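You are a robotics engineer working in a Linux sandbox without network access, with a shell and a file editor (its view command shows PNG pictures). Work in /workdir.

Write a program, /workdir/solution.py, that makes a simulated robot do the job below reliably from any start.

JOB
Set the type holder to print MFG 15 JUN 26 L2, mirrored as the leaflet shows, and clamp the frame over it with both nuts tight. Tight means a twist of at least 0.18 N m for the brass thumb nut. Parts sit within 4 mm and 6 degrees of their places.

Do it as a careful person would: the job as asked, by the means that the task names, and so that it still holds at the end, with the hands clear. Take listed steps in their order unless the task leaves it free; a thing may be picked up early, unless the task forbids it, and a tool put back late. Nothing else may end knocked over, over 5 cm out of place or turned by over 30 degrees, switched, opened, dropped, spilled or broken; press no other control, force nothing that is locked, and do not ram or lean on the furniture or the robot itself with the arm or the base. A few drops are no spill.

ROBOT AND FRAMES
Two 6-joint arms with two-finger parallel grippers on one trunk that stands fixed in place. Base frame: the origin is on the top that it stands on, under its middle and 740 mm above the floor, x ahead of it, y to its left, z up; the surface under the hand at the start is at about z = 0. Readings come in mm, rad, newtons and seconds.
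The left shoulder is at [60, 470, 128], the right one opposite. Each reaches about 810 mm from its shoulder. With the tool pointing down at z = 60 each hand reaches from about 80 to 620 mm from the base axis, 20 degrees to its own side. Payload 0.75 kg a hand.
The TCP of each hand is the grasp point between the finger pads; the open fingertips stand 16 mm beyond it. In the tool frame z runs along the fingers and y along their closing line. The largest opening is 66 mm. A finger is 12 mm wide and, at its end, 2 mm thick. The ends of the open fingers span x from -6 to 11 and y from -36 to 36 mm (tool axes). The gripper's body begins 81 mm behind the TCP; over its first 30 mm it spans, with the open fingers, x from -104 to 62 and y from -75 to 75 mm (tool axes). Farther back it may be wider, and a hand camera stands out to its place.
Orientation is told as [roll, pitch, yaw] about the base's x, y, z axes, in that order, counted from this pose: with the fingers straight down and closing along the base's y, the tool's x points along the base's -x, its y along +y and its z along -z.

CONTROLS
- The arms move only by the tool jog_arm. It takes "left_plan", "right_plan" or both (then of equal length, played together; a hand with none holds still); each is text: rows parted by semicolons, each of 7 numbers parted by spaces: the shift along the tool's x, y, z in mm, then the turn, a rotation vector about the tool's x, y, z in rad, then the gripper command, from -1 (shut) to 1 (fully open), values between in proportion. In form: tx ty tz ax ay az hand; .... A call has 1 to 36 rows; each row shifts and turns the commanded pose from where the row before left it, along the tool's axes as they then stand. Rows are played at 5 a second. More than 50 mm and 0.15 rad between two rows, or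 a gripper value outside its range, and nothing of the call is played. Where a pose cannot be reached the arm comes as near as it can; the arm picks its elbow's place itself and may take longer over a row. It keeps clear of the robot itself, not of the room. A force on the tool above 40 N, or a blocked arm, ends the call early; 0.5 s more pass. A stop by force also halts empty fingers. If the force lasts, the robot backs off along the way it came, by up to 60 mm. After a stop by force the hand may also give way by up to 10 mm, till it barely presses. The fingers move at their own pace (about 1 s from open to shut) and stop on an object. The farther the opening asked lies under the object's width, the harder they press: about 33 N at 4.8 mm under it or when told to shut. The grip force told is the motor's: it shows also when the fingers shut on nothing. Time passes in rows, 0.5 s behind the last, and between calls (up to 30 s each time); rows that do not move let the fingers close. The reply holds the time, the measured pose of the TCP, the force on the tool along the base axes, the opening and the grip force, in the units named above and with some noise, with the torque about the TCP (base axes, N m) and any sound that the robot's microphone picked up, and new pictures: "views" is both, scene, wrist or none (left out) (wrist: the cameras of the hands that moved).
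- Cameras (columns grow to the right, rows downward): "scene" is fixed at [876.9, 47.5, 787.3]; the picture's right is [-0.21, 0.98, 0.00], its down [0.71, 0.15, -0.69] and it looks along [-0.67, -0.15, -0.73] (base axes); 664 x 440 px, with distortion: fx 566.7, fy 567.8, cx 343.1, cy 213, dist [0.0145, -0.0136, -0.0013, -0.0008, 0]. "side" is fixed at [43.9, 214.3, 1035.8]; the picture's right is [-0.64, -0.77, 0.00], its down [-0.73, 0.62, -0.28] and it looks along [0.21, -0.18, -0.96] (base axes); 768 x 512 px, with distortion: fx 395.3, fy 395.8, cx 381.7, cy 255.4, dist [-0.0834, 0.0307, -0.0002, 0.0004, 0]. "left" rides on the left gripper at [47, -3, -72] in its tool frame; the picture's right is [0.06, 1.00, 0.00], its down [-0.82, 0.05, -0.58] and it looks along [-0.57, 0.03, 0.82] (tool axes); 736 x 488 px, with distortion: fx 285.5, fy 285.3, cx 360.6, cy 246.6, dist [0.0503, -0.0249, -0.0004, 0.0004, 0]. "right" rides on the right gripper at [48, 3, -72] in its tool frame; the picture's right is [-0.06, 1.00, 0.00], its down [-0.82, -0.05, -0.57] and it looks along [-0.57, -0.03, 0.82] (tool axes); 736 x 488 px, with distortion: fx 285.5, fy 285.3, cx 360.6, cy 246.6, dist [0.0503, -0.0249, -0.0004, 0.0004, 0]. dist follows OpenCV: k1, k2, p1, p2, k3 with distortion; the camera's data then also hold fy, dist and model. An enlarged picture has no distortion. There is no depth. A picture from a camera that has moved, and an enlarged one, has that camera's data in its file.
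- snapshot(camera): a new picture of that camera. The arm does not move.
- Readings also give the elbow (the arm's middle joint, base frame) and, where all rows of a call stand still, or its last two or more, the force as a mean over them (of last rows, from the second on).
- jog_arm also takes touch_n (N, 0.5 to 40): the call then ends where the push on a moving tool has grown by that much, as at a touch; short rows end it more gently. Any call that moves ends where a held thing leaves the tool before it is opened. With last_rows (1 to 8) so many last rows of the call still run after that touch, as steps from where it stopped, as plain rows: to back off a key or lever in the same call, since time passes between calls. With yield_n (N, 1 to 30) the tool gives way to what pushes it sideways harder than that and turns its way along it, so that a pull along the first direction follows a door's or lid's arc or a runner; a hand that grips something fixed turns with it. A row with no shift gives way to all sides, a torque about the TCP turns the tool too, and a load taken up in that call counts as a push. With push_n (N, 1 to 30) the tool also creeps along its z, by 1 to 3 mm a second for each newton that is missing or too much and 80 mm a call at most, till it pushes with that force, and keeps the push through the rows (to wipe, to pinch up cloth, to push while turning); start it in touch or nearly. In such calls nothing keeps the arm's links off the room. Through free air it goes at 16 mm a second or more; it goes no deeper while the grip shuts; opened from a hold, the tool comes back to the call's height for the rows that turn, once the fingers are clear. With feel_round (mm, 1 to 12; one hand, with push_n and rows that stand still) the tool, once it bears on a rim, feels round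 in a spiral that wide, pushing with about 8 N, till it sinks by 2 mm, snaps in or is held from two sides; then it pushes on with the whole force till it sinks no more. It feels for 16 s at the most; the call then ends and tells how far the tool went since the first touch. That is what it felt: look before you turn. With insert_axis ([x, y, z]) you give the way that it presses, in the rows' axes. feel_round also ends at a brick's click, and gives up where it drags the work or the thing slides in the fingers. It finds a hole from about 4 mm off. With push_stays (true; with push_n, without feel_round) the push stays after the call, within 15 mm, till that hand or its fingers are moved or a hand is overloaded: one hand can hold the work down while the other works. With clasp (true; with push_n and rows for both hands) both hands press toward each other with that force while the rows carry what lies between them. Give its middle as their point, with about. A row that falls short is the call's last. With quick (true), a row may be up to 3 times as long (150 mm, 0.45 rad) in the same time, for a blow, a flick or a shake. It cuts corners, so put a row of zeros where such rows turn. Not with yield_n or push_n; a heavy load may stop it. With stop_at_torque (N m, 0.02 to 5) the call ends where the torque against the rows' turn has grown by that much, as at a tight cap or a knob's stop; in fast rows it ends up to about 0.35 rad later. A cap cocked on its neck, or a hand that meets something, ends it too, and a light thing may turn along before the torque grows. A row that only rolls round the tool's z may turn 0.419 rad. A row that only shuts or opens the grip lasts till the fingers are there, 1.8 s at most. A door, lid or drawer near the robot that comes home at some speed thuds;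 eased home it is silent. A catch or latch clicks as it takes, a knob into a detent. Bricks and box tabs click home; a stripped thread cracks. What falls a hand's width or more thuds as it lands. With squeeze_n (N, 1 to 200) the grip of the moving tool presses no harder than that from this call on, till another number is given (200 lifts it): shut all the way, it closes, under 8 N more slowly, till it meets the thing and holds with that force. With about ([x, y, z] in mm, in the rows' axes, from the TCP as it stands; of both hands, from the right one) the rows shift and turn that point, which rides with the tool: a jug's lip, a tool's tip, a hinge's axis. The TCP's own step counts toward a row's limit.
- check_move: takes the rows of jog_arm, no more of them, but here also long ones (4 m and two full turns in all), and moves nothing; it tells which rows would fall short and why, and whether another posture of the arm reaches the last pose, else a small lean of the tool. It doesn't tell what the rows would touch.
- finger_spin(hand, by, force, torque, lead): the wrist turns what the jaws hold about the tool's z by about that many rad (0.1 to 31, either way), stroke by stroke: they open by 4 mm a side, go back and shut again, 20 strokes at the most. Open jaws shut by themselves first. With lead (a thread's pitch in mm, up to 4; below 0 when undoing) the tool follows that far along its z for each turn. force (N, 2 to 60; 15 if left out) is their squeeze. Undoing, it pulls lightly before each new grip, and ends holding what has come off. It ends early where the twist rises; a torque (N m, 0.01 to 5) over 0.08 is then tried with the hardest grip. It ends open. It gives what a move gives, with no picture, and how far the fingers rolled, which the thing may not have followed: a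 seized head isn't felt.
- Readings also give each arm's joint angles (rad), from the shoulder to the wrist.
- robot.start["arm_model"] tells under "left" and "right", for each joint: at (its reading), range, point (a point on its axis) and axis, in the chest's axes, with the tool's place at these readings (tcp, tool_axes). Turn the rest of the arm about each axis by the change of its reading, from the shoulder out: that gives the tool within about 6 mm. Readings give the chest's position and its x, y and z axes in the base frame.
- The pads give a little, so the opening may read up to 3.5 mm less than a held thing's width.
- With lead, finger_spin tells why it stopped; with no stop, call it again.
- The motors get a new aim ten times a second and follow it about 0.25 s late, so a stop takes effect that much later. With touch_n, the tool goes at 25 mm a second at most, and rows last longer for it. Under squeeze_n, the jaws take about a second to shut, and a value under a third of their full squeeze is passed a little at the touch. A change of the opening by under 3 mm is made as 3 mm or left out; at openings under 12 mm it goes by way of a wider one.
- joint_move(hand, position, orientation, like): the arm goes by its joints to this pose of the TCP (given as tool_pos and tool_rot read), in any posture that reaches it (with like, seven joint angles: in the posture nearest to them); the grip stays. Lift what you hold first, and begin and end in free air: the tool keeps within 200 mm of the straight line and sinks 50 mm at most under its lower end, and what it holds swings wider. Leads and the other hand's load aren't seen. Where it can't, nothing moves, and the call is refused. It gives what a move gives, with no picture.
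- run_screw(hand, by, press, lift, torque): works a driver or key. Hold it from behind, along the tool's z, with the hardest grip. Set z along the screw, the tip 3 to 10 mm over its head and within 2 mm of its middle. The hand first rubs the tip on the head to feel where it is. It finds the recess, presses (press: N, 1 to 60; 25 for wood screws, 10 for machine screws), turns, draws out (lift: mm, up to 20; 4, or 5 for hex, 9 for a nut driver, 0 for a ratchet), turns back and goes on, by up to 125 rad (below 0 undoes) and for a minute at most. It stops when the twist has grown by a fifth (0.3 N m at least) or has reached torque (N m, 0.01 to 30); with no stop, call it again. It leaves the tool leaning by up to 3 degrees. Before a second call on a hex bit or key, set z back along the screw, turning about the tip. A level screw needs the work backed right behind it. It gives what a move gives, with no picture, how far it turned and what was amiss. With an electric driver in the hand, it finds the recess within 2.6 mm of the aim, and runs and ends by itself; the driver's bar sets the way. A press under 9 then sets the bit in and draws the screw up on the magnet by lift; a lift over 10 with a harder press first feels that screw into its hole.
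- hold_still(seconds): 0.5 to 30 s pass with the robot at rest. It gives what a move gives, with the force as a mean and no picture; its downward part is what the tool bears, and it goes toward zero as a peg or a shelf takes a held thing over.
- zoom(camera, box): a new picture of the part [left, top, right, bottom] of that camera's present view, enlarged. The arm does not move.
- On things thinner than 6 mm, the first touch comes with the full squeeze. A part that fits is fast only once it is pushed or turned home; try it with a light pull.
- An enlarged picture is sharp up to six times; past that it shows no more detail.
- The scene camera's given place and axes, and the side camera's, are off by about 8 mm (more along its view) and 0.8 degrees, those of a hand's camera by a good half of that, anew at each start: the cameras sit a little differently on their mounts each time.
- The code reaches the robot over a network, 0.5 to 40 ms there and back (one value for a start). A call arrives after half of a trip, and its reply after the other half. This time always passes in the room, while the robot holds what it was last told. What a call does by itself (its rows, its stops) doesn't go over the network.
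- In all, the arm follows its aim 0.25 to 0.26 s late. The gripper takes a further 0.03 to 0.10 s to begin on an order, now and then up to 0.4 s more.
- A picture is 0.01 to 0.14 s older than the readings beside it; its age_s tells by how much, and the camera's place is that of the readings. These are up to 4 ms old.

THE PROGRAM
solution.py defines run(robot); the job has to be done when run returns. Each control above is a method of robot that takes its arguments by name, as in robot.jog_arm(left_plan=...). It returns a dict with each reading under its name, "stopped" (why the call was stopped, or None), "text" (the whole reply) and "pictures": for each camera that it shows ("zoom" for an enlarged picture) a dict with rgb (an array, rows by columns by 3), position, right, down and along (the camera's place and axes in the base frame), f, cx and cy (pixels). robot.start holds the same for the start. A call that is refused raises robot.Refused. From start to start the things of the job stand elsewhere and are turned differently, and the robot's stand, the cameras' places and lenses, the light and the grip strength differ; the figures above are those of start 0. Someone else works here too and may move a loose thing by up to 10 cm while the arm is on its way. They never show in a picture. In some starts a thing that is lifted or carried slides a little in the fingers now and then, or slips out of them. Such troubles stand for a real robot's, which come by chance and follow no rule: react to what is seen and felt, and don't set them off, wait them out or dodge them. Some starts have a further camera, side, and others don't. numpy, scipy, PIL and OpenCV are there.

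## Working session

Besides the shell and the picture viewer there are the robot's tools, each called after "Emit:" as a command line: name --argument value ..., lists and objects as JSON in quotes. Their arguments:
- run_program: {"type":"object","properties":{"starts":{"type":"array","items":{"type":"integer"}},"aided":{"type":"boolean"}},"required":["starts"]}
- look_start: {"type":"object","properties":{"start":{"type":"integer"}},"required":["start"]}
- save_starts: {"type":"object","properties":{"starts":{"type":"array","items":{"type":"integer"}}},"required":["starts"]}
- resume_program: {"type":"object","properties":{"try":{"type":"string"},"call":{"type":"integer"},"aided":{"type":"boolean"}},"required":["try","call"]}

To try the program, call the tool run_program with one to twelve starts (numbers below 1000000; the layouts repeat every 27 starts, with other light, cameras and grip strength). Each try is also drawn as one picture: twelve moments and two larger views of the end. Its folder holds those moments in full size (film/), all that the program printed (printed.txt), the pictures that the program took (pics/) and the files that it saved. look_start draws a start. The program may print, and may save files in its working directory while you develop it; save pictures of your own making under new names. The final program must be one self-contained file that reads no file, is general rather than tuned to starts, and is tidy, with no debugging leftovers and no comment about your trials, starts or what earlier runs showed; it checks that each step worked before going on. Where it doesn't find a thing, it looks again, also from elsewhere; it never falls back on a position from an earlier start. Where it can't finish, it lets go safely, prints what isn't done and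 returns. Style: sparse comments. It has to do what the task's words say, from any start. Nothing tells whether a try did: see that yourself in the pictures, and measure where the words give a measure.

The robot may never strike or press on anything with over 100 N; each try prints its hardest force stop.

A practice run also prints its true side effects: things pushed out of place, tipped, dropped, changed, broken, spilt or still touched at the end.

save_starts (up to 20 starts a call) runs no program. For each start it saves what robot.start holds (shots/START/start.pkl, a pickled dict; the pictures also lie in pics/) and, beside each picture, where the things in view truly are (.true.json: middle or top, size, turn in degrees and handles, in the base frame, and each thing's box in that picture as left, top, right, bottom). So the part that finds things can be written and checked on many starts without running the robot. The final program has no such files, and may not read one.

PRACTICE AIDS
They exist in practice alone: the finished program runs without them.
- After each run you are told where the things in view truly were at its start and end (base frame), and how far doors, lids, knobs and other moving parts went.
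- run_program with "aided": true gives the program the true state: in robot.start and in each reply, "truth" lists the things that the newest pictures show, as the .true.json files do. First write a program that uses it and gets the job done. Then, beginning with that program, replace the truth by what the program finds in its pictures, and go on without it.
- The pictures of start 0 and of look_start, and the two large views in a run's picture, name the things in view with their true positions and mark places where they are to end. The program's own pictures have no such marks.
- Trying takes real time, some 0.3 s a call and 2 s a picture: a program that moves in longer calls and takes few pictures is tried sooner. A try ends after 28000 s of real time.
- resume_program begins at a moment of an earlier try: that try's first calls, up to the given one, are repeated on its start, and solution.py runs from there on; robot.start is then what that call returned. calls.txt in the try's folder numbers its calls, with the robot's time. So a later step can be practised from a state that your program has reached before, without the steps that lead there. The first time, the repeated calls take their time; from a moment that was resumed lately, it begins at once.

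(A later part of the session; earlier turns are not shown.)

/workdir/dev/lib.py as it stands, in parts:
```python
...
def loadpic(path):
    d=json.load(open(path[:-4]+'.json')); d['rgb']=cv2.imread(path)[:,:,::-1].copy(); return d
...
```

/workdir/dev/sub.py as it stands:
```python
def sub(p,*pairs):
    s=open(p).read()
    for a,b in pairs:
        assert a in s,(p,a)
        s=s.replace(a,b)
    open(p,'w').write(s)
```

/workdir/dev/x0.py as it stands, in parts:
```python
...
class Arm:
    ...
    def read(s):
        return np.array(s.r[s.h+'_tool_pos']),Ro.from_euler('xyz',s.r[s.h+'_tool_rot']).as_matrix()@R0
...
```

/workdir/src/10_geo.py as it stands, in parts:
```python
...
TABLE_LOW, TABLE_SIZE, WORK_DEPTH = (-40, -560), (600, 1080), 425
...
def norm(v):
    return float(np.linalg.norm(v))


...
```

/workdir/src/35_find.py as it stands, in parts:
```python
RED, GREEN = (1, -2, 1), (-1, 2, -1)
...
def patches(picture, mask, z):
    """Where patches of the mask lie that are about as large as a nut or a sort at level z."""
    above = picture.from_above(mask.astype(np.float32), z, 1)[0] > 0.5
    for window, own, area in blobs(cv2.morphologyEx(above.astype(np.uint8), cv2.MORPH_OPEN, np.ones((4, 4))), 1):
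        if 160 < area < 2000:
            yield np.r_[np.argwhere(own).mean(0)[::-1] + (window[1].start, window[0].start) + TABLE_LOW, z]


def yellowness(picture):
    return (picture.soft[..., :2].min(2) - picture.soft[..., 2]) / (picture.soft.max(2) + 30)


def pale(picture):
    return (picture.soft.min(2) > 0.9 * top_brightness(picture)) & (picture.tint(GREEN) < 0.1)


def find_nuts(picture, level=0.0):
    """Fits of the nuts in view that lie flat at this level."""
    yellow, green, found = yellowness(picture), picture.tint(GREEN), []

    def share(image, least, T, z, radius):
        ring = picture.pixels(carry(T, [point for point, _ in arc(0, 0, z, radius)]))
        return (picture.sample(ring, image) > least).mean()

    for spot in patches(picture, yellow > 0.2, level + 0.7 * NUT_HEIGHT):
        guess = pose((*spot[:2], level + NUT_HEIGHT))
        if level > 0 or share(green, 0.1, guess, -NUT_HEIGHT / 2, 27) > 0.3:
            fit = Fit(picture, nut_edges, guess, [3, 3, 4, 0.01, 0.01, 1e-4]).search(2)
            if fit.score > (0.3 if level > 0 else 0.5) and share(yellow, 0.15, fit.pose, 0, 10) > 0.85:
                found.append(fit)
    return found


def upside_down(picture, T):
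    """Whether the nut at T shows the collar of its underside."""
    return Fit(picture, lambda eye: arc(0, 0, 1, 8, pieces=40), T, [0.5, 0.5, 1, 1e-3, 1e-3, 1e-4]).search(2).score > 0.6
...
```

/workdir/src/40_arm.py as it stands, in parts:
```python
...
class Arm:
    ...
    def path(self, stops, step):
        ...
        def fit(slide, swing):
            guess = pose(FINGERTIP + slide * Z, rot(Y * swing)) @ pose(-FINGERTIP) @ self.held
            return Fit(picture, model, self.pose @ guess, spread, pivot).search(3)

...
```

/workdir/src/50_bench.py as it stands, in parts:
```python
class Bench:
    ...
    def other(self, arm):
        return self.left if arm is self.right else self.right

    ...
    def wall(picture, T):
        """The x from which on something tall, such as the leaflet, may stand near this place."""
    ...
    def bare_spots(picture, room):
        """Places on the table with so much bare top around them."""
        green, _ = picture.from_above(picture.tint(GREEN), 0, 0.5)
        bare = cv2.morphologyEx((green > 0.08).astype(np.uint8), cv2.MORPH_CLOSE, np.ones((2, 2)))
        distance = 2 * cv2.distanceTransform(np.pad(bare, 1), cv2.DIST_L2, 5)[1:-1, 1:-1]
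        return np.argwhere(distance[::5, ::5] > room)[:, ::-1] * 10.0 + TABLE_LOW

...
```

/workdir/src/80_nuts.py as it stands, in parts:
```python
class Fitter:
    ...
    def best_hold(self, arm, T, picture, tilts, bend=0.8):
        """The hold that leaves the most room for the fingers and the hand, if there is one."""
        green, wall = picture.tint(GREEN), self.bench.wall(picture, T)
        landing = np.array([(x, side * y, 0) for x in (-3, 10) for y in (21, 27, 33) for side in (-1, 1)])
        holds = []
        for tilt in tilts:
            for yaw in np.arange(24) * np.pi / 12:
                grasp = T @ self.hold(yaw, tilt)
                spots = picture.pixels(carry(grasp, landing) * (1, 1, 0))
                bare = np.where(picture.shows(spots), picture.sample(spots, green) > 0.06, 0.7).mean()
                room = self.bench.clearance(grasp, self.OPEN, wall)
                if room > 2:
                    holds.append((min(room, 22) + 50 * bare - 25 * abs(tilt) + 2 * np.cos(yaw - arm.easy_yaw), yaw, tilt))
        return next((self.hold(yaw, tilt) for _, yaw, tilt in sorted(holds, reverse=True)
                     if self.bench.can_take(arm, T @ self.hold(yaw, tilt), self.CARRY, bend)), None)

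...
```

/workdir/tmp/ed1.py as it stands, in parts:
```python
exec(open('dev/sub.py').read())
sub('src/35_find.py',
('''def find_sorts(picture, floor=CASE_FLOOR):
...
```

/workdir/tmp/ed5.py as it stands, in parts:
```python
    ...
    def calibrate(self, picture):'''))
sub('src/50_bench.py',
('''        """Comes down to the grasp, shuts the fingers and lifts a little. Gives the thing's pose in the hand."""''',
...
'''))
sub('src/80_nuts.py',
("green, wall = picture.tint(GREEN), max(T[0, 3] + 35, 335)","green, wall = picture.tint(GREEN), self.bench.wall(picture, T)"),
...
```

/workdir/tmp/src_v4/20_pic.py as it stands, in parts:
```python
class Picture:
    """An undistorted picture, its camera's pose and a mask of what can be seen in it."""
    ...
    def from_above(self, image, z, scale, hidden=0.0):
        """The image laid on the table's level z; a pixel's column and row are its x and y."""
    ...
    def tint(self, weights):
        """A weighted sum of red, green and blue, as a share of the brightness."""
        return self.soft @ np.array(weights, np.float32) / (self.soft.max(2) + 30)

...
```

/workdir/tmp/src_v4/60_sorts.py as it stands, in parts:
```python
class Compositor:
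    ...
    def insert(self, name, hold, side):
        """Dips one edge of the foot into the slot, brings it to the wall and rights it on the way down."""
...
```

```bash
cd /workdir; cat src/40_arm.py
```

```text
class Trouble(Exception):
    """A step did not work."""


class OutOfReach(Trouble):
    pass


def pointing(place, yaw, tilt=0.0):
    """A tool pose with the fingers down; a positive tilt leans the hand to its camera's side."""
    return pose(place, rot(Z * yaw) @ FINGERS_DOWN @ rot(-Y * tilt))


def between(a, b, share, turn):
    return pose(a[:3, 3] + (b[:3, 3] - a[:3, 3]) * share, rot(turn * share) @ a[:3, :3])


class Chain:
    """An arm's kinematics."""

    JOINTS = [0, 1, 3, 4, 5, 6]

    def __init__(self, model, chest):
        self.zero = np.array(model["at"])[self.JOINTS]
        self.low, self.high = np.array(model["range"])[self.JOINTS].T
        self.points = carry(chest, np.array(model["point"])[self.JOINTS])
        self.axes = unit(np.array(model["axis"])[self.JOINTS]) @ chest[:3, :3].T
        self.tool = chest @ pose(model["tcp"], upright(model["tool_axes"]))
        self.shoulder = self.points[1]
        self.roll_sense = np.sign(self.axes[5] @ self.tool[:3, 2])

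    def links(self, joints):
        T, out = np.eye(4), []
        for point, axis, angle in zip(self.points, self.axes, joints - self.zero):
            turn = rot(axis * angle)
            T = T @ pose(point - turn @ point, turn)
            out.append(T)
        return np.array(out)

    def forward(self, joints):
        return self.links(joints)[-1] @ self.tool

    def solve(self, T, joints):
        for _ in range(40):
            links = self.links(joints)
            now = links[-1] @ self.tool
            axes = np.einsum("kij,kj->ki", links[:, :3, :3], self.axes)
            points = np.einsum("kij,kj->ki", links[:, :3, :3], self.points) + links[:, :3, 3]
            J = np.hstack([np.cross(axes, now[:3, 3] - points) / 300, axes]).T
            miss = np.r_[(T[:3, 3] - now[:3, 3]) / 300, rotvec(T[:3, :3] @ now[:3, :3].T)]
            if abs(miss).max() < 2e-5:
                return joints
            step = np.linalg.solve(J.T @ J + 1e-6 * np.eye(6), J.T @ miss)
            joints = joints + step * min(1, 0.35 / abs(step).max())
        return None

    def guess(self, T):
        """Joint angles from which solve finds the usual posture for this pose."""
        out = T[:3, 3] - 200 * T[:3, 2] - self.shoulder
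        home = self.tool[:3, 3] - self.shoulder
        swing = wrap(np.arctan2(out[1], out[0]) - np.arctan2(home[1], home[0])) * np.sign(self.axes[0, 2])
        joints = np.array([self.zero[0] + swing, 0.3, 1.4, 0, 1.4, 0])
        now = self.forward(joints)
        joints[5] = wrap(np.arctan2(T[:3, 0] @ now[:3, 1], T[:3, 0] @ now[:3, 0]) * self.roll_sense)
        return joints

    def wound(self, joints):
        """How far the wrist is turned clockwise from the middle of its range."""
        return joints[5] * self.roll_sense

    def room(self, joints):
        """How far the nearest joint is from its end."""
        if joints is None:
            return -1.0
        return min((joints - self.low - [0, 0, 0.1, 0, 0, 0]).min(), (self.high - joints).min())


class Arm:
    """One arm, moved in true poses: it makes up for its joints' friction and its readings' error."""

    def __init__(self, robot, side):
        start = robot.start
        self.robot, self.side = robot, side
        self.chain = Chain(start["arm_model"][side], pose(start["chest position"], upright(start["chest axes"])))
        self.easy_yaw = -np.sign(self.chain.shoulder[1]) * np.pi / 2
        self.offset, self.lean = np.zeros(3), np.eye(3)
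        self.told_mount = inv(self.chain.tool) @ Picture(start["pictures"][side]).told
        self.mount = self.told_mount
        self.note(start)
        self.opening = self.opened = min(self.width, 66.0)
        self.held = self.origin = None
        self.restart()

    def note(self, reply):
        turn = Rotation.from_euler("xyz", reply[self.side + "_tool_rot"]).as_matrix() @ FINGERS_DOWN
        self.reply, self.reading = reply, pose(reply[self.side + "_tool_pos"], turn)
        self.joints = np.array(reply[self.side + "_joint angles"])[Chain.JOINTS]
        self.width = reply[self.side + "_grip_width"]
        self.force = np.array(reply[self.side + "_force"])

    @property
    def pose(self):
        return self.as_true(self.reading)

    def as_true(self, T):
        return pose(T[:3, 3] + self.offset, self.lean @ T[:3, :3])

    def as_read(self, T):
        return pose(T[:3, 3] - self.offset, self.lean.T @ T[:3, :3])

    def correct(self, error):
        """Takes it that the hand truly is at error @ pose."""
        true = error @ self.pose
        self.offset, self.lean = true[:3, 3] - self.reading[:3, 3], true[:3, :3] @ self.reading[:3, :3].T

    def level_by(self, T, point=(0, 0, 0)):
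        """Corrects the readings by a thing that is seen at T and is known to be level. Gives its pose."""
        pivot = carry(T, point)
        error = pose(pivot, levelling(T[:3, 2])) @ pose(-pivot)
        self.correct(error)
        return error @ T

    def joints_for(self, T):
        return self.chain.solve(self.as_read(T), self.chain.guess(self.as_read(T)))

    def reaches(self, *poses, bend=0.6):
        """Whether the arm gets to these poses with its elbow bent by at least that much."""
        return all(self.chain.room(joints) > 0.04 and joints[2] > bend for joints in map(self.joints_for, poses))

    def present(self):
        joints = self.chain.solve(self.reading, self.joints)
        return self.joints if joints is None else joints

    def friction(self, joints):
        """How far each joint trails its command; at the shoulder that grows with the load."""
        out = norm((self.chain.forward(joints)[:3, 3] - self.chain.shoulder)[:2]) / 550
        return np.array([4.5, 3 + 9.5 * out ** 1.5, 6.5, 2.5, 1, 3]) * 1e-3

    def restart(self):
        """For when the robot has put the command back to where the arm stands."""
        self.goal = self.driven = self.present()
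        self.sag, self.play = np.zeros(6), np.zeros(6)

    def rebase(self):
        """For when the hand is free: what it trails its goal by is taken as sag."""
        now = self.present()
        self.sag, self.goal, self.driven = self.sag + self.driven - now, now, now

    def command(self):
        return self.chain.forward(self.driven + self.sag + self.play)

    def row(self, before, after):
        change = inv(before) @ after
        return " ".join(f"{v:.5f}" for v in (*change[:3, 3], *rotvec(change), self.opening / 33 - 1))

    def can_go(self, *stops):
        """Whether the arm gets through these poses without meeting the robot."""
        try:
            path = self.path(stops, 40.0)
        except OutOfReach:
            return False
        poses = [self.chain.forward(joints) for joints in [self.goal] + path[::-(len(path) // 12 + 1)][::-1]]
        plan = ";".join(self.row(a, b) for a, b in zip(poses, poses[1:]))
        return "short" not in self.robot.check_move(**{self.side + "_plan": plan})["text"]

    def path(self, stops, step):
        joints, out = self.goal, []
        for stop in stops:
            a, b = self.chain.forward(joints), self.as_read(stop)
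            turn = rotvec(b[:3, :3] @ a[:3, :3].T)
            for turn in (turn, turn - 2 * np.pi * unit(turn))[:1 + (norm(turn) > 1)]:
                rows = int(max(norm(b[:3, 3] - a[:3, 3]) / step, norm(turn) / min(step / 150, 0.133))) + 1
                shares = np.arange(1, rows + 1) / rows
                if rows > 3:
                    shares = np.r_[shares[0] / 3, shares[:-1], 1 - shares[0] / 3, 1]
                leg = [joints]
                for share in shares:
                    leg.append(self.chain.solve(between(a, b, share, turn), leg[-1]))
                    if self.chain.room(leg[-1]) < min(0.0, self.chain.room(joints)):
                        break
                else:
                    break
            else:
                raise OutOfReach(f"the {self.side} hand can't reach {np.round(stop[:3, 3])}")
            out, joints = out + leg[1:], leg[-1]
        return out

    def move(self, *stops, step=30.0, rest=1, opening=None, **options):
        """Goes on from the last goal through these poses. With options, a stop is no trouble and is told."""
        if opening is not None:
            self.opened, self.opening = self.opening or self.opened, opening
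        path, rows = self.path(stops, step), []
        for joints in path + [path[-1] if path else self.goal] * rest:
            before, change = self.command(), joints - self.driven
            moves = (abs(change) > 1.5e-3) | (change * self.play > 0)
            self.play = np.where(moves, np.sign(change) * self.friction(joints), self.play)
            self.goal, self.driven = joints, np.where(moves, joints, self.driven)
            after = self.command()
            turn = rotvec(after[:3, :3] @ before[:3, :3].T)
            poses = [before, between(before, after, 0.5, turn), after] if norm(turn) > 0.148 else [before, after]
            rows += [self.row(a, b) for a, b in zip(poses, poses[1:])]
        stop = ""
        for first in range(0, len(rows), 36):
            plan = {self.side + "_plan": ";".join(rows[first:first + 36])}
            self.note(self.robot.jog_arm(**plan, views="none", **options))
            stop = self.reply["stopped"] or ("short of its goal" if "short by" in self.reply["text"] else "")
            if "left the tool" in stop or self.width < 5:
                stop, self.origin = stop or ("" if self.origin is None else "nothing is held"), None
            if stop:
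                self.restart()
                if not options:
                    raise Trouble(f"the {self.side} hand: {stop}")
                break
        return stop

    def spin(self, place, point, angle, wobble=0.0, **options):
        """Turns the upright hand clockwise about its point, which stays at place or circles round it."""
        yaw = yaw_of(self.lean @ self.chain.forward(self.goal)[:3, :3] @ FINGERS_DOWN)
        shares = np.linspace(0, 1, int(abs(angle) / 0.13) + 2)[1:]
        circle = [wobble * np.sin(np.pi * s) ** 2 * rot(Z * 8 * np.pi * s)[0] for s in shares]
        return self.move(*(pointing(place + off, yaw - angle * s) @ pose(-point) for s, off in zip(shares, circle)),
                         step=20, **options)

    def settle(self, T, within=1.0, tries=5, step=30.0):
        """Moves through free air to T and corrects till it is there."""
        for _ in range(tries):
            miss = inv(T) @ self.pose
            if norm(miss[:3, 3]) < within and norm(rotvec(miss)) < 0.012 * max(within, 0.7):
                return
            self.rebase()
            self.move(T, step=step)

    def lower(self, most):
        """Goes straight down till the hand bears on something, and eases off. Tells whether it does."""
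        self.rebase()
        start = self.pose
        self.move(shifted(start, -Z * 5), step=3)
        unloaded = max(self.force[2], 3)
        for depth in np.arange(10, most + 5, 5):
            before = self.pose[2, 3]
            self.move(shifted(start, -Z * depth), step=3)
            if before - self.pose[2, 3] < 2.5 or self.force[2] > unloaded + 8:
                self.move(shifted(start, Z * (self.pose[2, 3] - start[2, 3] - 1)), step=3)
                return True
        return False

    def grip(self, opening):
        self.origin = None
        self.move(opening=opening, rest=2)
        return self.width

    def rise(self, by):
        self.rebase()
        self.move(shifted(self.pose, Z * by / 3), shifted(self.pose, Z * by), step=12)

    def look(self, point=None, span=0.0):
        """A picture from the hand's camera; with a point, an enlarged one of span mm around it."""
        if point is None:
            data = self.robot.snapshot(camera=self.side)["pictures"][self.side]
        else:
            wide = Picture(self.robot.start["pictures"][self.side], self.pose @ self.mount)
            size = np.array([wide.w, wide.h]) * np.clip(span * wide.scale(point) / wide.h, 1 / 6, 1)
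            corner = np.clip(wide.pixels(point) - size / 2, 0, (wide.w, wide.h) - size)
            data = self.robot.zoom(camera=self.side, box=[int(v) for v in (*corner, *(corner + size))])
            data = data["pictures"]["zoom"]
        picture = Picture(data)
        self.reading = picture.told @ inv(self.told_mount)
        picture.camera = self.pose @ self.mount
        picture.whole = picture.free
        picture.free = picture.without(*(carry(self.pose, finger_corners(self.width, side)) for side in (-1, 1)),
                                       grow=int(picture.K[0, 0] / 90))
        return picture

    def measure_load(self, picture, model, spread, pivot=(0, 0, 0)):
        """Fits the held thing, which may have slid and swung between the fingers. Gives the fit's score."""
        def fit(slide, swing):
            guess = pose(FINGERTIP + slide * Z, rot(Y * swing)) @ pose(-FINGERTIP) @ self.held
            return Fit(picture, model, self.pose @ guess, spread, pivot).search(3)

        still = fit(0, 0)
        slid = max((fit(slide, swing) for slide in (1, 5) for swing in (-0.2, 0, 0.2)), key=lambda fit: fit.score)
        best = slid if slid.score > still.score + 0.15 else still
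        if best.score > 0.4:
            self.held = inv(self.pose) @ best.pose
        return best.score

    @property
    def load(self):
        return self.pose @ self.held

    def calibrate(self, picture):
        """Finds the camera's true place on the hand from the fingers in its picture."""
        picture.camera = self.told_mount
        fits = [Fit(picture, finger_edges(self.width), pose(Z * z), [5, 4, 3, 0.01, 0.01, 0.01]).search(3)
                for z in (-5, 0, 5)]
        best = max(fits, key=lambda fit: fit.score)
        best = Fit(picture, best.model, pose(best.pose[:3, 3]), [5, 5, 5, 0.01, 0.01, 0.01]).refine()
        if best.score > 0.7:
            self.mount = inv(best.pose) @ self.told_mount
        return best.score
```

```bash
cd /workdir; cat src/60_sorts.py src/70_frame.py
```

```text
class Compositor:
    """Sets the line with the left hand."""

    OPEN, CARRY = 36.0, 100.0
    VIEWS = [(170, 250), (300, 250), (110, 300), (230, 350), (350, 140), (150, 110), (370, 340), (100, 190)]

    def __init__(self, bench):
        self.bench, self.arm = bench, bench.left
        self.known = []
        self.case_yaw = -np.pi / 2

    def survey(self, x, y):
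        arm, zooms = self.arm, []
        picture = self.bench.overview(arm, x, y, 220)
        for middle, _ in red_marks(picture, CASE_FLOOR + SORT_HEIGHT):
            spot = np.r_[middle, CASE_FLOOR + SORT_HEIGHT]
            if len(zooms) < 6 and not any(zoom.shows(zoom.pixels(spot + block(-24, 24, -24, 24, 0, 0))).all() for zoom in zooms):
                zooms.append(self.bench.look_past_holder(arm, spot, 170))
                for sort in find_sorts(zooms[-1]):
                    self.remember(*sort)
        yaws = [yaw_of(T) for name, T, _ in self.known if name != "1"]
        if yaws:
            self.case_yaw = min(yaws, key=lambda yaw: abs(wrap(np.array(yaws) - yaw)).sum())
        return picture

    def standing(self, name):
        seen = [sort for sort in self.known if sort[0] == name]
        return self.facing(name, max(seen, key=lambda sort: sort[2])[1]) if seen else None

    def locate(self, name):
        """Where a sort of that name stands. It looks from more and more places, and at last for one that has fallen."""
        least, spots = 2 * (self.standing(name) is None), []
        for count, view in enumerate(self.VIEWS):
            if count >= least and self.standing(name) is not None:
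                break
            picture = self.survey(*view)
            picture.free = picture.without(*(carry(T, sort_corners(seen)) for seen, T, _ in self.known))
            spots += patches(picture, pale(picture), 20)
        if self.standing(name) is None:
            spots = [spot for spot in spots if all(norm((spot - T[:3, 3])[:2]) > 14 for _, T, _ in self.known)]
            ground = Righter(self.bench, self.arm).rescue(sort_lies(name), spots)
            if ground is not None:
                self.survey(*ground[:2, 3])
        if self.standing(name) is None:
            raise Trouble(f"{name} wasn't found standing")
        return self.standing(name)

    def remember(self, name, T, likeness):
        if not any(norm((T - other)[:2, 3]) < 15 and before > likeness for _, other, before in self.known):
            self.forget(T)
            self.known.append((name, T, likeness))

    def forget(self, T):
        self.known = [sort for sort in self.known if norm((T - sort[1])[:2, 3]) > 15]

    def facing(self, name, T):
        """The 1 looks the same turned round, so it is taken to stand like the others."""
        turned = name == "1" and abs(wrap(yaw_of(T) - self.case_yaw)) > np.pi / 2
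        return T @ flat(0, 0, 0, np.pi * turned)

    @staticmethod
    def hold(name, tilt):
        """The hand's pose in a sort's frame."""
        return pointing((-2.5 if len(name) == 1 else 0, 0, 17), 0, tilt) @ pose(-FINGERTIP)

    def free_end(self):
        name, u = self.bench.row[-1] if self.bench.row else (None, SLOT_END)
        return u - (sort_width(name) / 2 if name else 0)

    def measure(self, name, guess, spread, span=60):
        picture = self.arm.look(carry(guess, (0, 0, 20)), span)
        return Fit(picture, sort_edges(name), guess, spread, (0, 0, 24)).search(3)

    def pick(self, name, rough, hold):
        arm = self.arm
        arm.opening = self.OPEN
        self.bench.travel(arm, shifted(rough @ hold, Z * 60), self.CARRY, within=6)
        picture = arm.look(carry(rough, (0, 0, 25)), 130)
        near = [self.facing(name, T) for seen, T, _ in find_sorts(picture, rough[2, 3] + np.array([0, -10, 10])) if seen == name]
        self.forget(rough)
        T = min(near, key=lambda T: norm((T - rough)[:2, 3]), default=None)
        if T is None or abs(wrap(yaw_of(T) - yaw_of(rough))) > 0.4:
            raise Trouble(f"{name} isn't where it was")
        fit = Fit(picture, sort_edges(name), T, [3, 3, 5, 0.04, 0.04, 0.06], (0, 0, SORT_HEIGHT)).search(3)
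        if fit.score > 0.55:
            T = pose(fit.pose[:3, 3], rot(Z * yaw_of(fit.pose)))
        arm.settle(shifted(T @ hold, Z * 22), 2.5, 2)
        fit = self.measure(name, T, [3, 3, 3, 0.025, 0.025, 0.06])
        if fit.score < 0.55:
            raise Trouble(f"{name} wasn't seen clearly")
        T = arm.level_by(fit.pose, (0, 0, 24))
        self.bench.take(arm, T @ hold, T)
        arm.held[:3, :3] = hold[:3, :3].T
        self.check_held(name, hold)

    def check_held(self, name, hold):
        arm = self.arm
        if not 12.5 < arm.width < 19:
            raise Trouble(f"{name} isn't in the fingers")
        picture = arm.look(carry(arm.load, (0, 0, 19)), 64)
        if arm.measure_load(picture, sort_edges(name), [2, 1, 2, 0.015, 0.08, 0.015], (0, 0, 24)) < 0.45:
            raise Trouble(f"{name} isn't seen in the fingers")
        slide = carry(inv(arm.held), FINGERTIP) - carry(hold, FINGERTIP)
        if abs(slide).max() > 6 or norm(rotvec(arm.held @ hold)) > 0.16:
            raise Trouble(f"{name} has slid in the fingers")

    def insert(self, name, hold, side):
        """Dips one edge of the foot into the slot, brings it to the wall and rights it on the way down."""
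        arm, bench = self.arm, self.bench
        half = sort_width(name) / 2
        home = self.free_end() - half
        last = home - half + SLOT_END < 8
        u = home - (4 if last else 5.5)

        def at(u, inside, depth, roll=0.15):
            edge = bench.in_holder(u, side * (SLOT_SIDE - inside), -depth)
            return edge @ pose(turn=rot(-X * side * roll)) @ pose((0, -side * FOOT_SIDE, 0)) @ inv(arm.held)

        def edge():
            return carry(inv(bench.holder) @ arm.load, (0, side * FOOT_SIDE, 0)) * (1, 1, -1)

        bench.travel(arm, at(u, 3.5, -34), self.CARRY, 8, step=25)
        self.check_held(name, hold)
        bench.sight_holder(arm, 5, carry(arm.load, sort_corners(name)))
        arm.settle(at(u, 3.5, -23), 1.8, 3, step=12)
        arm.settle(at(u, 3.5, -7), 1.8, 2, step=8)
        bench.sight_holder(arm, 1, carry(arm.load, sort_corners(name)))
        arm.settle(at(u, 3.5, -4), 1.5, 3, step=5)
        if last:
            u = home + 0.3
            arm.move(at(u + 1.5, 3.5, -4), at(u, 3.5, -3), step=2)
        for depth in (3.5, 6, 8):
            arm.move(at(u, 3.5, depth), step=2.5)
            if edge()[2] > 1.8:
                break
        arm.move(at(u, -4, depth), at(u, -4, depth + 3, 0.08), at(u, -2, 10, 0), at(u, 0.45, 14, 0), step=2.5)
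        if edge()[2] < SLOT_DEPTH - 2:
            arm.move(at(u, 0.45, 15, 0), at(u - 1, -2, 16, 0), at(u, 2.5, 16, 0), at(u, 0.45, 15, 0), step=2)
        if edge()[2] < SLOT_DEPTH - 2:
            arm.move(at(u, 0.45, -25, 0), step=8)
            return False
        arm.move(at(u, 0.45, 11.5, 0), at(home + 3, 0.45, 11.5, 0), step=2.5)
        u = edge()[0]
        arm.move(at(u, 0.45, 12.5, 0), step=2)
        arm.grip(28)
        arm.rise(45)
        bench.row.append((name, u))
        return True

    def setting_hold(self, name, T):
        """A hold with which the sort can both be taken and be set, if there is one."""
        home = self.bench.in_holder(self.free_end() - sort_width(name) / 2 + 4, 0, -SLOT_DEPTH)
        for bend in (1.1, 0.88):
            for tilt in (0.2, 0.3, 0.1, 0.4, 0.0, 0.5):
                hold = self.hold(name, tilt)
                if self.arm.reaches(home @ hold, bend=bend) and self.bench.can_take(self.arm, T @ hold, self.CARRY):
                    return hold
        return None

    def restage(self, name, T):
        """Stands a sort that is awkward to take on a bare spot, turned as it will be set."""
        arm, bench = self.arm, self.bench
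        holds = [flat(0, 0, 0, turn) @ self.hold(name, tilt)
                 for turn in (0, np.pi) for tilt in (0, -0.15, 0.15, -0.3, 0.3, -0.45, 0.45)]
        spots = np.vstack([bench.bare_spots(bench.overview(arm, x, 230), 42) for x in (130, 330)])
        spots = spots[np.argsort(np.linalg.norm(spots - (220, 200), axis=1))][:120:3]
        for hold in holds:
            if bench.can_take(arm, T @ hold, self.CARRY):
                for spot in spots:
                    stage = flat(*spot, 0, yaw_of(bench.holder))
                    if (bench.clearance(stage @ hold, self.OPEN, 400) > 15 and bench.can_take(arm, stage @ hold, self.CARRY)
                            and self.setting_hold(name, stage) is not None):
                        self.pick(name, T, hold)
                        return bench.put_down(arm, stage @ inv(arm.held), self.CARRY)
        raise Trouble(f"{name} is out of reach")

    def set_sort(self, name):
        arm, bench = self.arm, self.bench
        arm.opening = self.OPEN
        T = self.locate(name)
        hold = self.setting_hold(name, T)
        if hold is None:
            T = self.restage(name, T)
            hold = self.setting_hold(name, T)
        self.pick(name, T, hold)
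        if not any(self.insert(name, hold, side) for side in (1, -1, 1)):
            raise Trouble(f"{name} didn't go into the slot")

    def check_set(self, name):
        """Looks whether the newest sort stands in the slot, and where."""
        arm, bench = self.arm, self.bench
        bench.sight_holder(arm, 2)
        fit = self.measure(name, bench.in_holder(bench.row[-1][1], 0, -SLOT_DEPTH), [2, 0.5, 1, 0.02, 0.02, 0.02])
        bench.row.pop()
        if fit.score < 0.35:
            raise Trouble(f"{name} isn't seen in the slot")
        bench.row.append((name, (inv(bench.holder) @ fit.pose)[0, 3]))

    def step(self, index):
        if len(self.bench.row) == index:
            self.set_sort(LINE[index])
        self.check_set(LINE[index])


class Framer:
    """Lays the frame over the line with the right hand."""

    OPEN, CARRY = 54.0, 120.0

    def __init__(self, bench):
        self.bench, self.arm = bench, bench.right
        self.rest = None

    def locate(self):
        arm, bench = self.arm, self.bench
        spots = [fit.pose[:2, 3] for fit in map(find_frame, bench.fixed_pictures()) if fit]
        spots = [spot for spot in spots if spot[1] < 0][:1] + [(300, -310), (200, -240), (400, -270), bench.holder[:2, 3] - (0, 80)]
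        for x, y in spots:
            bench.overview(arm, x - 10, max(y, -330), 260)
            picture = arm.look()
            fit = find_frame(picture, 0.04) or self.rest is not None and find_fallen_frame(picture)
            if fit:
                return fit.pose
        raise Trouble("the frame wasn't found")

    def measure(self, guess, spread, rolls=(0,)):
        picture = self.arm.look()
        picture.free = picture.without(*self.bench.row_bodies())
        fits = [Fit(picture, frame_edges, guess @ pose(turn=rot(X * roll)), spread).search() for roll in rolls]
        fit = max(fits, key=lambda fit: fit.score + 0.05 * (fit is fits[0]))
        if fit.score < 0.55 or fit.count < 60:
            raise Trouble("the frame wasn't seen clearly")
        return fit.pose

    def adapted(self, T, hold):
        """The hold for a frame that may lean: with the hand rolled less, and its fingertips above the holder."""
        roll = np.arcsin(T[2, 1])
        grasp = T @ pose(turn=rot(X * (np.clip(roll, -0.3, 0.3) - roll))) @ hold
        edge = carry(T, [(0, v, -FRAME_THICKNESS) for v in (-20, 20)])[:, 2].min()
        tip = carry(grasp, [FINGERTIP + Y * v for v in (-20, 20)])[:, 2].min()
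        lowest = -np.inf if self.bench.beside_holder(T) else HOLDER_TOP + 1.2
        return inv(T) @ shifted(grasp, Z * (max(edge - 2.5, lowest) - tip))

    def best_hold(self, T):
        """The hold with which the frame can be laid, and the nearest one with which it can be taken."""
        arm, bench = self.arm, self.bench
        for aside, tilt, yaw in product((0, 15, -15, 30, -30, 45, -45), (0, -0.15, 0.15, -0.3, 0.3), (np.pi, 0)):
            hold = pointing((aside, 0, -FRAME_THICKNESS - 2.5), yaw, tilt) @ pose(-FINGERTIP)
            grip = self.adapted(T, hold)
            if ((bench.clearance(T @ grip, self.OPEN) > 2 or not bench.beside_holder(T))
                    and arm.reaches(bench.in_holder(0, 0, 20) @ hold, bend=0.9) and bench.can_take(arm, T @ grip, self.CARRY)):
                return hold, grip
        raise Trouble("the frame is out of reach")

    def pick(self, T):
        arm, bench = self.arm, self.bench
        arm.opening = self.OPEN
        T = T @ flat(0, 0, 0, np.pi * (abs(wrap(yaw_of(T) - yaw_of(bench.holder))) > np.pi / 2))
        hold, grip = self.best_hold(T)
        bench.travel(arm, shifted(T @ grip, Z * 75), self.CARRY, 6)
        T = self.measure(T, [8, 8, 6, 0.05, 0.03, 0.04], (0,) if self.rest is None else (0, -0.2, 0.2))
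        if T[2, 2] < 0.995 or bench.beside_holder(T) and bench.clearance(T @ grip, self.OPEN) < 2:
            hold, grip = self.best_hold(T)
            bench.travel(arm, shifted(T @ grip, Z * 75), self.CARRY, 6)
        arm.settle(shifted(T @ grip, Z * 25), 2.5, 2)
        T = self.measure(T, [2, 2, 2, 0.01, 0.01, 0.01])
        bench.take(arm, T @ grip, T)
        self.rest = arm.origin = arm.origin if self.rest is None else self.rest
        self.check_held(hold)
        return hold

    def check_held(self, hold):
        arm = self.arm
        if not 35 < arm.width < 42:
            raise Trouble("the frame isn't in the fingers")
        picture = arm.look()
        picture.free = picture.without(*self.bench.row_bodies())
        if arm.measure_load(picture, frame_edges, [3, 1, 3, 0.02, 0.05, 0.02]) < 0.5:
            raise Trouble("the frame isn't seen in the fingers")
        tip = carry(inv(arm.held), FINGERTIP)
        if (-tip[2] < (4.7 if self.bench.setbacks < 4 else 3) or abs(tip - carry(hold, FINGERTIP))[0] > 12
                or norm(rotvec(arm.held @ hold)) > 0.25):
            raise Trouble("the frame has slid in the fingers")

    def lay(self, hold):
        """Dips one bar beside the line, brings it against the type and feels for the studs."""
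        arm, bench = self.arm, self.bench

        def at(u, v, height, roll=0.0):
            return bench.in_holder(u, v, height) @ pose(turn=rot(X * roll)) @ pose(Z * FRAME_THICKNESS) @ inv(arm.held)

        def height(u=0.0):
            return carry(inv(bench.holder) @ arm.load, (u, 0, -FRAME_THICKNESS))[2]

        def sight(spread):
            bench.sight_holder(arm, spread, *(carry(arm.load, bar) for bar in frame_bars()), model=line_edges(bench.row))

        bench.travel(arm, at(0, -50, 55), self.CARRY, 8, step=20)
        self.check_held(hold)
        sight(6)
        arm.settle(at(1.3, -32, 32), 2.5, 2, step=12)
        sight(2)
        arm.settle(at(1.3, -2.5, 27, 0.2), 1.5, 3, step=8)
        self.check_held(hold)
        sight(1.5)
        arm.settle(at(1.3, -2.5, 22, 0.2), 1.2, 3, step=5)
        arm.move(at(1.3, -2.5, 12, 0.2), step=2.5)
        arm.move(at(1.3, 3.5, 12, 0.2), at(1.3, 3.5, 11.5), at(1.3, 0, 11), step=2.5)
        for u in (0.5, -2, -5, 0, 3, 6):
            level = min(height(), STUD_HEIGHT) - 4
            arm.move(at(u, -4, level), at(u, 4, level), at(u, 0, level), at(u / 2, 0, level - 4), step=2)
            if height() < 10.5:
                arm.move(at(0, -2, 3), at(0, 2, 0), at(0, 0, -3), step=2.5)
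            if 4 <= height() < 8.5:
                self.check_held(hold)
            if height() < 4 or height() < 8.5 and abs(height(STUD_AT) - height(-STUD_AT)) < 10:
                arm.move(at(0, 0, height()), step=2.5)
                arm.grip(self.OPEN)
                arm.rise(70)
                return True
        arm.move(at(0, 0, 35), step=6)
        return False

    def on_holder(self):
        """The frame's pose if it is seen to lie along the holder, and whether it is down over the studs."""
        arm, bench = self.arm, self.bench
        bench.above_holder(arm)
        bench.sight_holder(arm, 6, model=line_edges(bench.row, holder_base), least=0.35)
        picture = arm.look(bench.holder[:3, 3], 210)
        holder = Fit(picture, line_edges(bench.row, holder_base), bench.holder, [1, 1, 1, 0.01, 0.01, 0.01]).refine().pose
        picture.free, seat = picture.without(*bench.row_bodies()), holder @ pose(Z * FRAME_THICKNESS)
        leans = [((0, 0, 1), 0 * X), ((0, 0, 7), -0.06 * Y), ((0, 0, 7), 0.06 * Y), ((0, 0, 16), 0 * X),
                 ((0, 8, 13), -0.6 * X), ((0, -8, 13), 0.6 * X)]
        fit = (best_frame(picture, [seat], [1, 1, 1, 0.01, 0.01, 0.01], 0.6)
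               or best_frame(picture, [seat @ pose(up, rot(lean)) for up, lean in leans], [5, 4, 4, 0.1, 0.02, 0.03], 0.5))
        if fit is None:
            return None, False
        ends = carry(inv(seat) @ fit.pose, [(-STUD_AT, 0, 0), (STUD_AT, 0, 0)]) - [(-STUD_AT, 0, 0), (STUD_AT, 0, 0)]
        return bench.holder @ inv(holder) @ fit.pose, bool((abs(ends) < (2.5, 2, 4)).all())

    def fit_frame(self):
        T = None
        if self.rest is None:
            self.bench.take_bearings(self.arm)
            self.bench.read_line(self.arm)
        else:
            T, seated = self.on_holder()
            if seated:
                return
        hold = self.pick(self.locate() if T is None else T)
        if not (any(self.lay(hold) for _ in range(3)) and self.on_holder()[1]):
            raise Trouble("the frame isn't down over the studs")
```

```bash
cd /workdir; cp -r src tmp/src_v5; cat > tmp/e1.py <<'EOF'
import sys
sys.path.insert(0,'dev')
from sub import sub
sub('src/35_find.py',
('''def pale(picture):''','''def greenness(picture):
    """How much each pixel has the colour of the bare top."""
    return picture.tint(GREEN) * (yellowness(picture) < 0.2)


def pale(picture):'''))
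sub('src/50_bench.py',
('''        green, _ = picture.from_above(picture.tint(GREEN), 0, 0.5)''','''        green, _ = picture.from_above(greenness(picture), 0, 0.5)'''))
sub('src/80_nuts.py',
('''green, wall = picture.tint(GREEN), self.bench.wall(picture, T)''','''green, wall = greenness(picture), self.bench.wall(picture, T)'''))
EOF
python3 tmp/e1.py; cat dev/lib.py; ls runs | tail -30; ls runs/046_start63/pics | head -20; ls runs/046_start63/pics | wc -l
```

```text
import glob,pickle,json,sys,time
for _f in sorted(glob.glob('/workdir/src/*.py')): exec(compile(open(_f).read(),_f,'exec'))
np.set_printoptions(precision=2,suppress=True,linewidth=200)
def loadpic(path):
    d=json.load(open(path[:-4]+'.json')); d['rgb']=cv2.imread(path)[:,:,::-1].copy(); return d
def readpose(r,h): return pose(r[h+'_tool_pos'],Rotation.from_euler('xyz',r[h+'_tool_rot']).as_matrix()@FINGERS_DOWN)
def overlay(pic,items,im=None,col=(0,0,255)):
    if im is None:
        im=pic.rgb[:,:,::-1].copy()
    for model,T in items:
        for e in np.array(model(carry(inv(T),pic.eye)),float):
            P=carry(T,e[0]+(e[1]-e[0])*np.linspace(0,1,8)[:,None]);P=P[carry(inv(pic.camera),P)[:,2]>5]
            if len(P)>1: cv2.polylines(im,[np.round(np.clip(pic.pixels(P),-3000,3000)*16).astype(np.int32)],False,col,1,cv2.LINE_AA,4)
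    return im
def tile(ims,cols,sc=1,out='/workdir/tmp/a.png',labels=None):
    ims=[cv2.resize(i,None,fx=sc,fy=sc,interpolation=cv2.INTER_AREA if sc<1 else cv2.INTER_CUBIC) for i in ims]
    H=max(i.shape[0] for i in ims);W=max(i.shape[1] for i in ims);rows=(len(ims)+cols-1)//cols
    c=np.zeros((rows*H,cols*W,3),np.uint8)
    for k,i in enumerate(ims):
        i=np.ascontiguousarray(i)
        if labels: cv2.putText(i,str(labels[k]),(3,14),0,0.45,(0,255,255),1)
        c[k//cols*H:k//cols*H+i.shape[0],k%cols*W:k%cols*W+i.shape[1]]=i
    cv2.imwrite(out,c)
043_start5
044_start14
044_start21
044_start24
044_start26
044_start41
044_start43
044_start45
044_start47
044_start49
044_start52
044_start55
044_start8
045_start47
046_start50
046_start54
046_start56
046_start57
046_start58
046_start59
046_start60
046_start61
046_start63
046_start67
046_start69
046_start74
047_start63
048_start57
049_start61
050_start67
000_left.json
000_left.png
000_right.json
000_right.png
000_scene.json
000_scene.png
000_side.json
000_side.png
004_left.json
004_left.png
005_scene.json
005_scene.png
007_left.json
007_left.png
010_left.json
010_left.png
011_zoom.json
011_zoom.png
013_left.json
013_left.png
402
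```

```bash
cd /workdir; cat > tmp/g1.py <<'EOF'
exec(open('/workdir/dev/lib.py').read())
out=[]
for s in range(40):
    for cam in ('left','right'):
        f=glob.glob(f'/workdir/shots/{s}/pics/*_{cam}.png')
        if not f: continue
        p=Picture(loadpic(f[0]));g=p.tint(GREEN);y=yellowness(p)
        m=g>0.15
        out.append((np.median(y[m]),np.percentile(y[m],95),s,cam))
out.sort(reverse=True)
for o in out[:5]+out[-2:]: print(o)
EOF
python3 tmp/g1.py
```

```text
(np.float32(0.066411), np.float32(0.11491446), 22, 'right')
(np.float32(0.049323756), np.float32(0.13208961), 16, 'left')
(np.float32(0.0438876), np.float32(0.12257187), 5, 'left')
(np.float32(0.022427864), np.float32(0.08161281), 11, 'left')
(np.float32(0.014454422), np.float32(0.07119651), 14, 'left')
(np.float32(-0.16235387), np.float32(-0.12142501), 21, 'right')
(np.float32(-0.29479402), np.float32(-0.19351839), 29, 'right')
```

```bash
cd /workdir; cat > tmp/e1.py <<'EOF'
import sys
sys.path.insert(0,'dev')
from sub import sub
sub('src/35_find.py',
('''    """Where patches of the mask lie that are about as large as a nut or a sort at level z."""''',
 '''    """Where patches of the mask lie that are about as large as a nut or a sort at level z. A large one may be two."""'''),
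('''            yield np.r_[np.argwhere(own).mean(0)[::-1] + (window[1].start, window[0].start) + TABLE_LOW, z]
''','''            cells = np.argwhere(own)[:, ::-1] + (window[1].start, window[0].start) + TABLE_LOW
            half = (cells - cells.mean(0)) @ np.linalg.eigh(np.cov(cells.T))[1][:, 1] > 0
            for part in [cells] + [cells[half], cells[~half]] * (area > 1100):
                yield np.r_[part.mean(0), z]
'''),
('''                found.append(fit)
    return found


def upside_down''','''                found.append(fit)
    found.sort(key=lambda fit: -fit.score)
    return [fit for k, fit in enumerate(found) if all(norm((fit.pose - other.pose)[:2, 3]) > 18 for other in found[:k])]


def upside_down'''))
EOF
python3 tmp/e1.py; python3 - <<'EOF'
import numpy as np
print([1]+[2,3]*(np.float64(3)>2))
EOF
ls runs/048_start57 runs/049_start61 runs/050_start67; for r in 048_start57 049_start61 050_start67; do echo == $r; cat runs/$r/printed.txt | cut -c1-80 | head -70; done
```

```text
runs/048_start57:
calls.txt
film
film.png
log.txt
ov
pics
printed.txt
solution.py
state8.pkl

runs/049_start61:
calls.txt
film
film.png
log.txt
ov
pics
printed.txt
solution.py
state8.pkl

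runs/050_start67:
calls.txt
film
film.png
log.txt
ov
pics
printed.txt
solution.py
state8.pkl
== 048_start57
drop 0 91 18
371  
378  a nut is out of reach
386  a nut is out of reach
418  LOST
453  LOST
== 049_start61
drop 0 118 -8
413  
drop 1 53 11
466  
drop 2 39 -12
500  
550  the nut isn't where it was
588  no loose nut was found
626  the nut isn't where it was
670  the nut isn't where it was
== 050_start67
drop 0 113 -27
388  
420  LOST
453  LOST
487  LOST
521  LOSTTraceback (most recent call last):
  File "<stdin>", line 2, in <module>
TypeError: can't multiply sequence by non-int of type 'numpy.bool'
```

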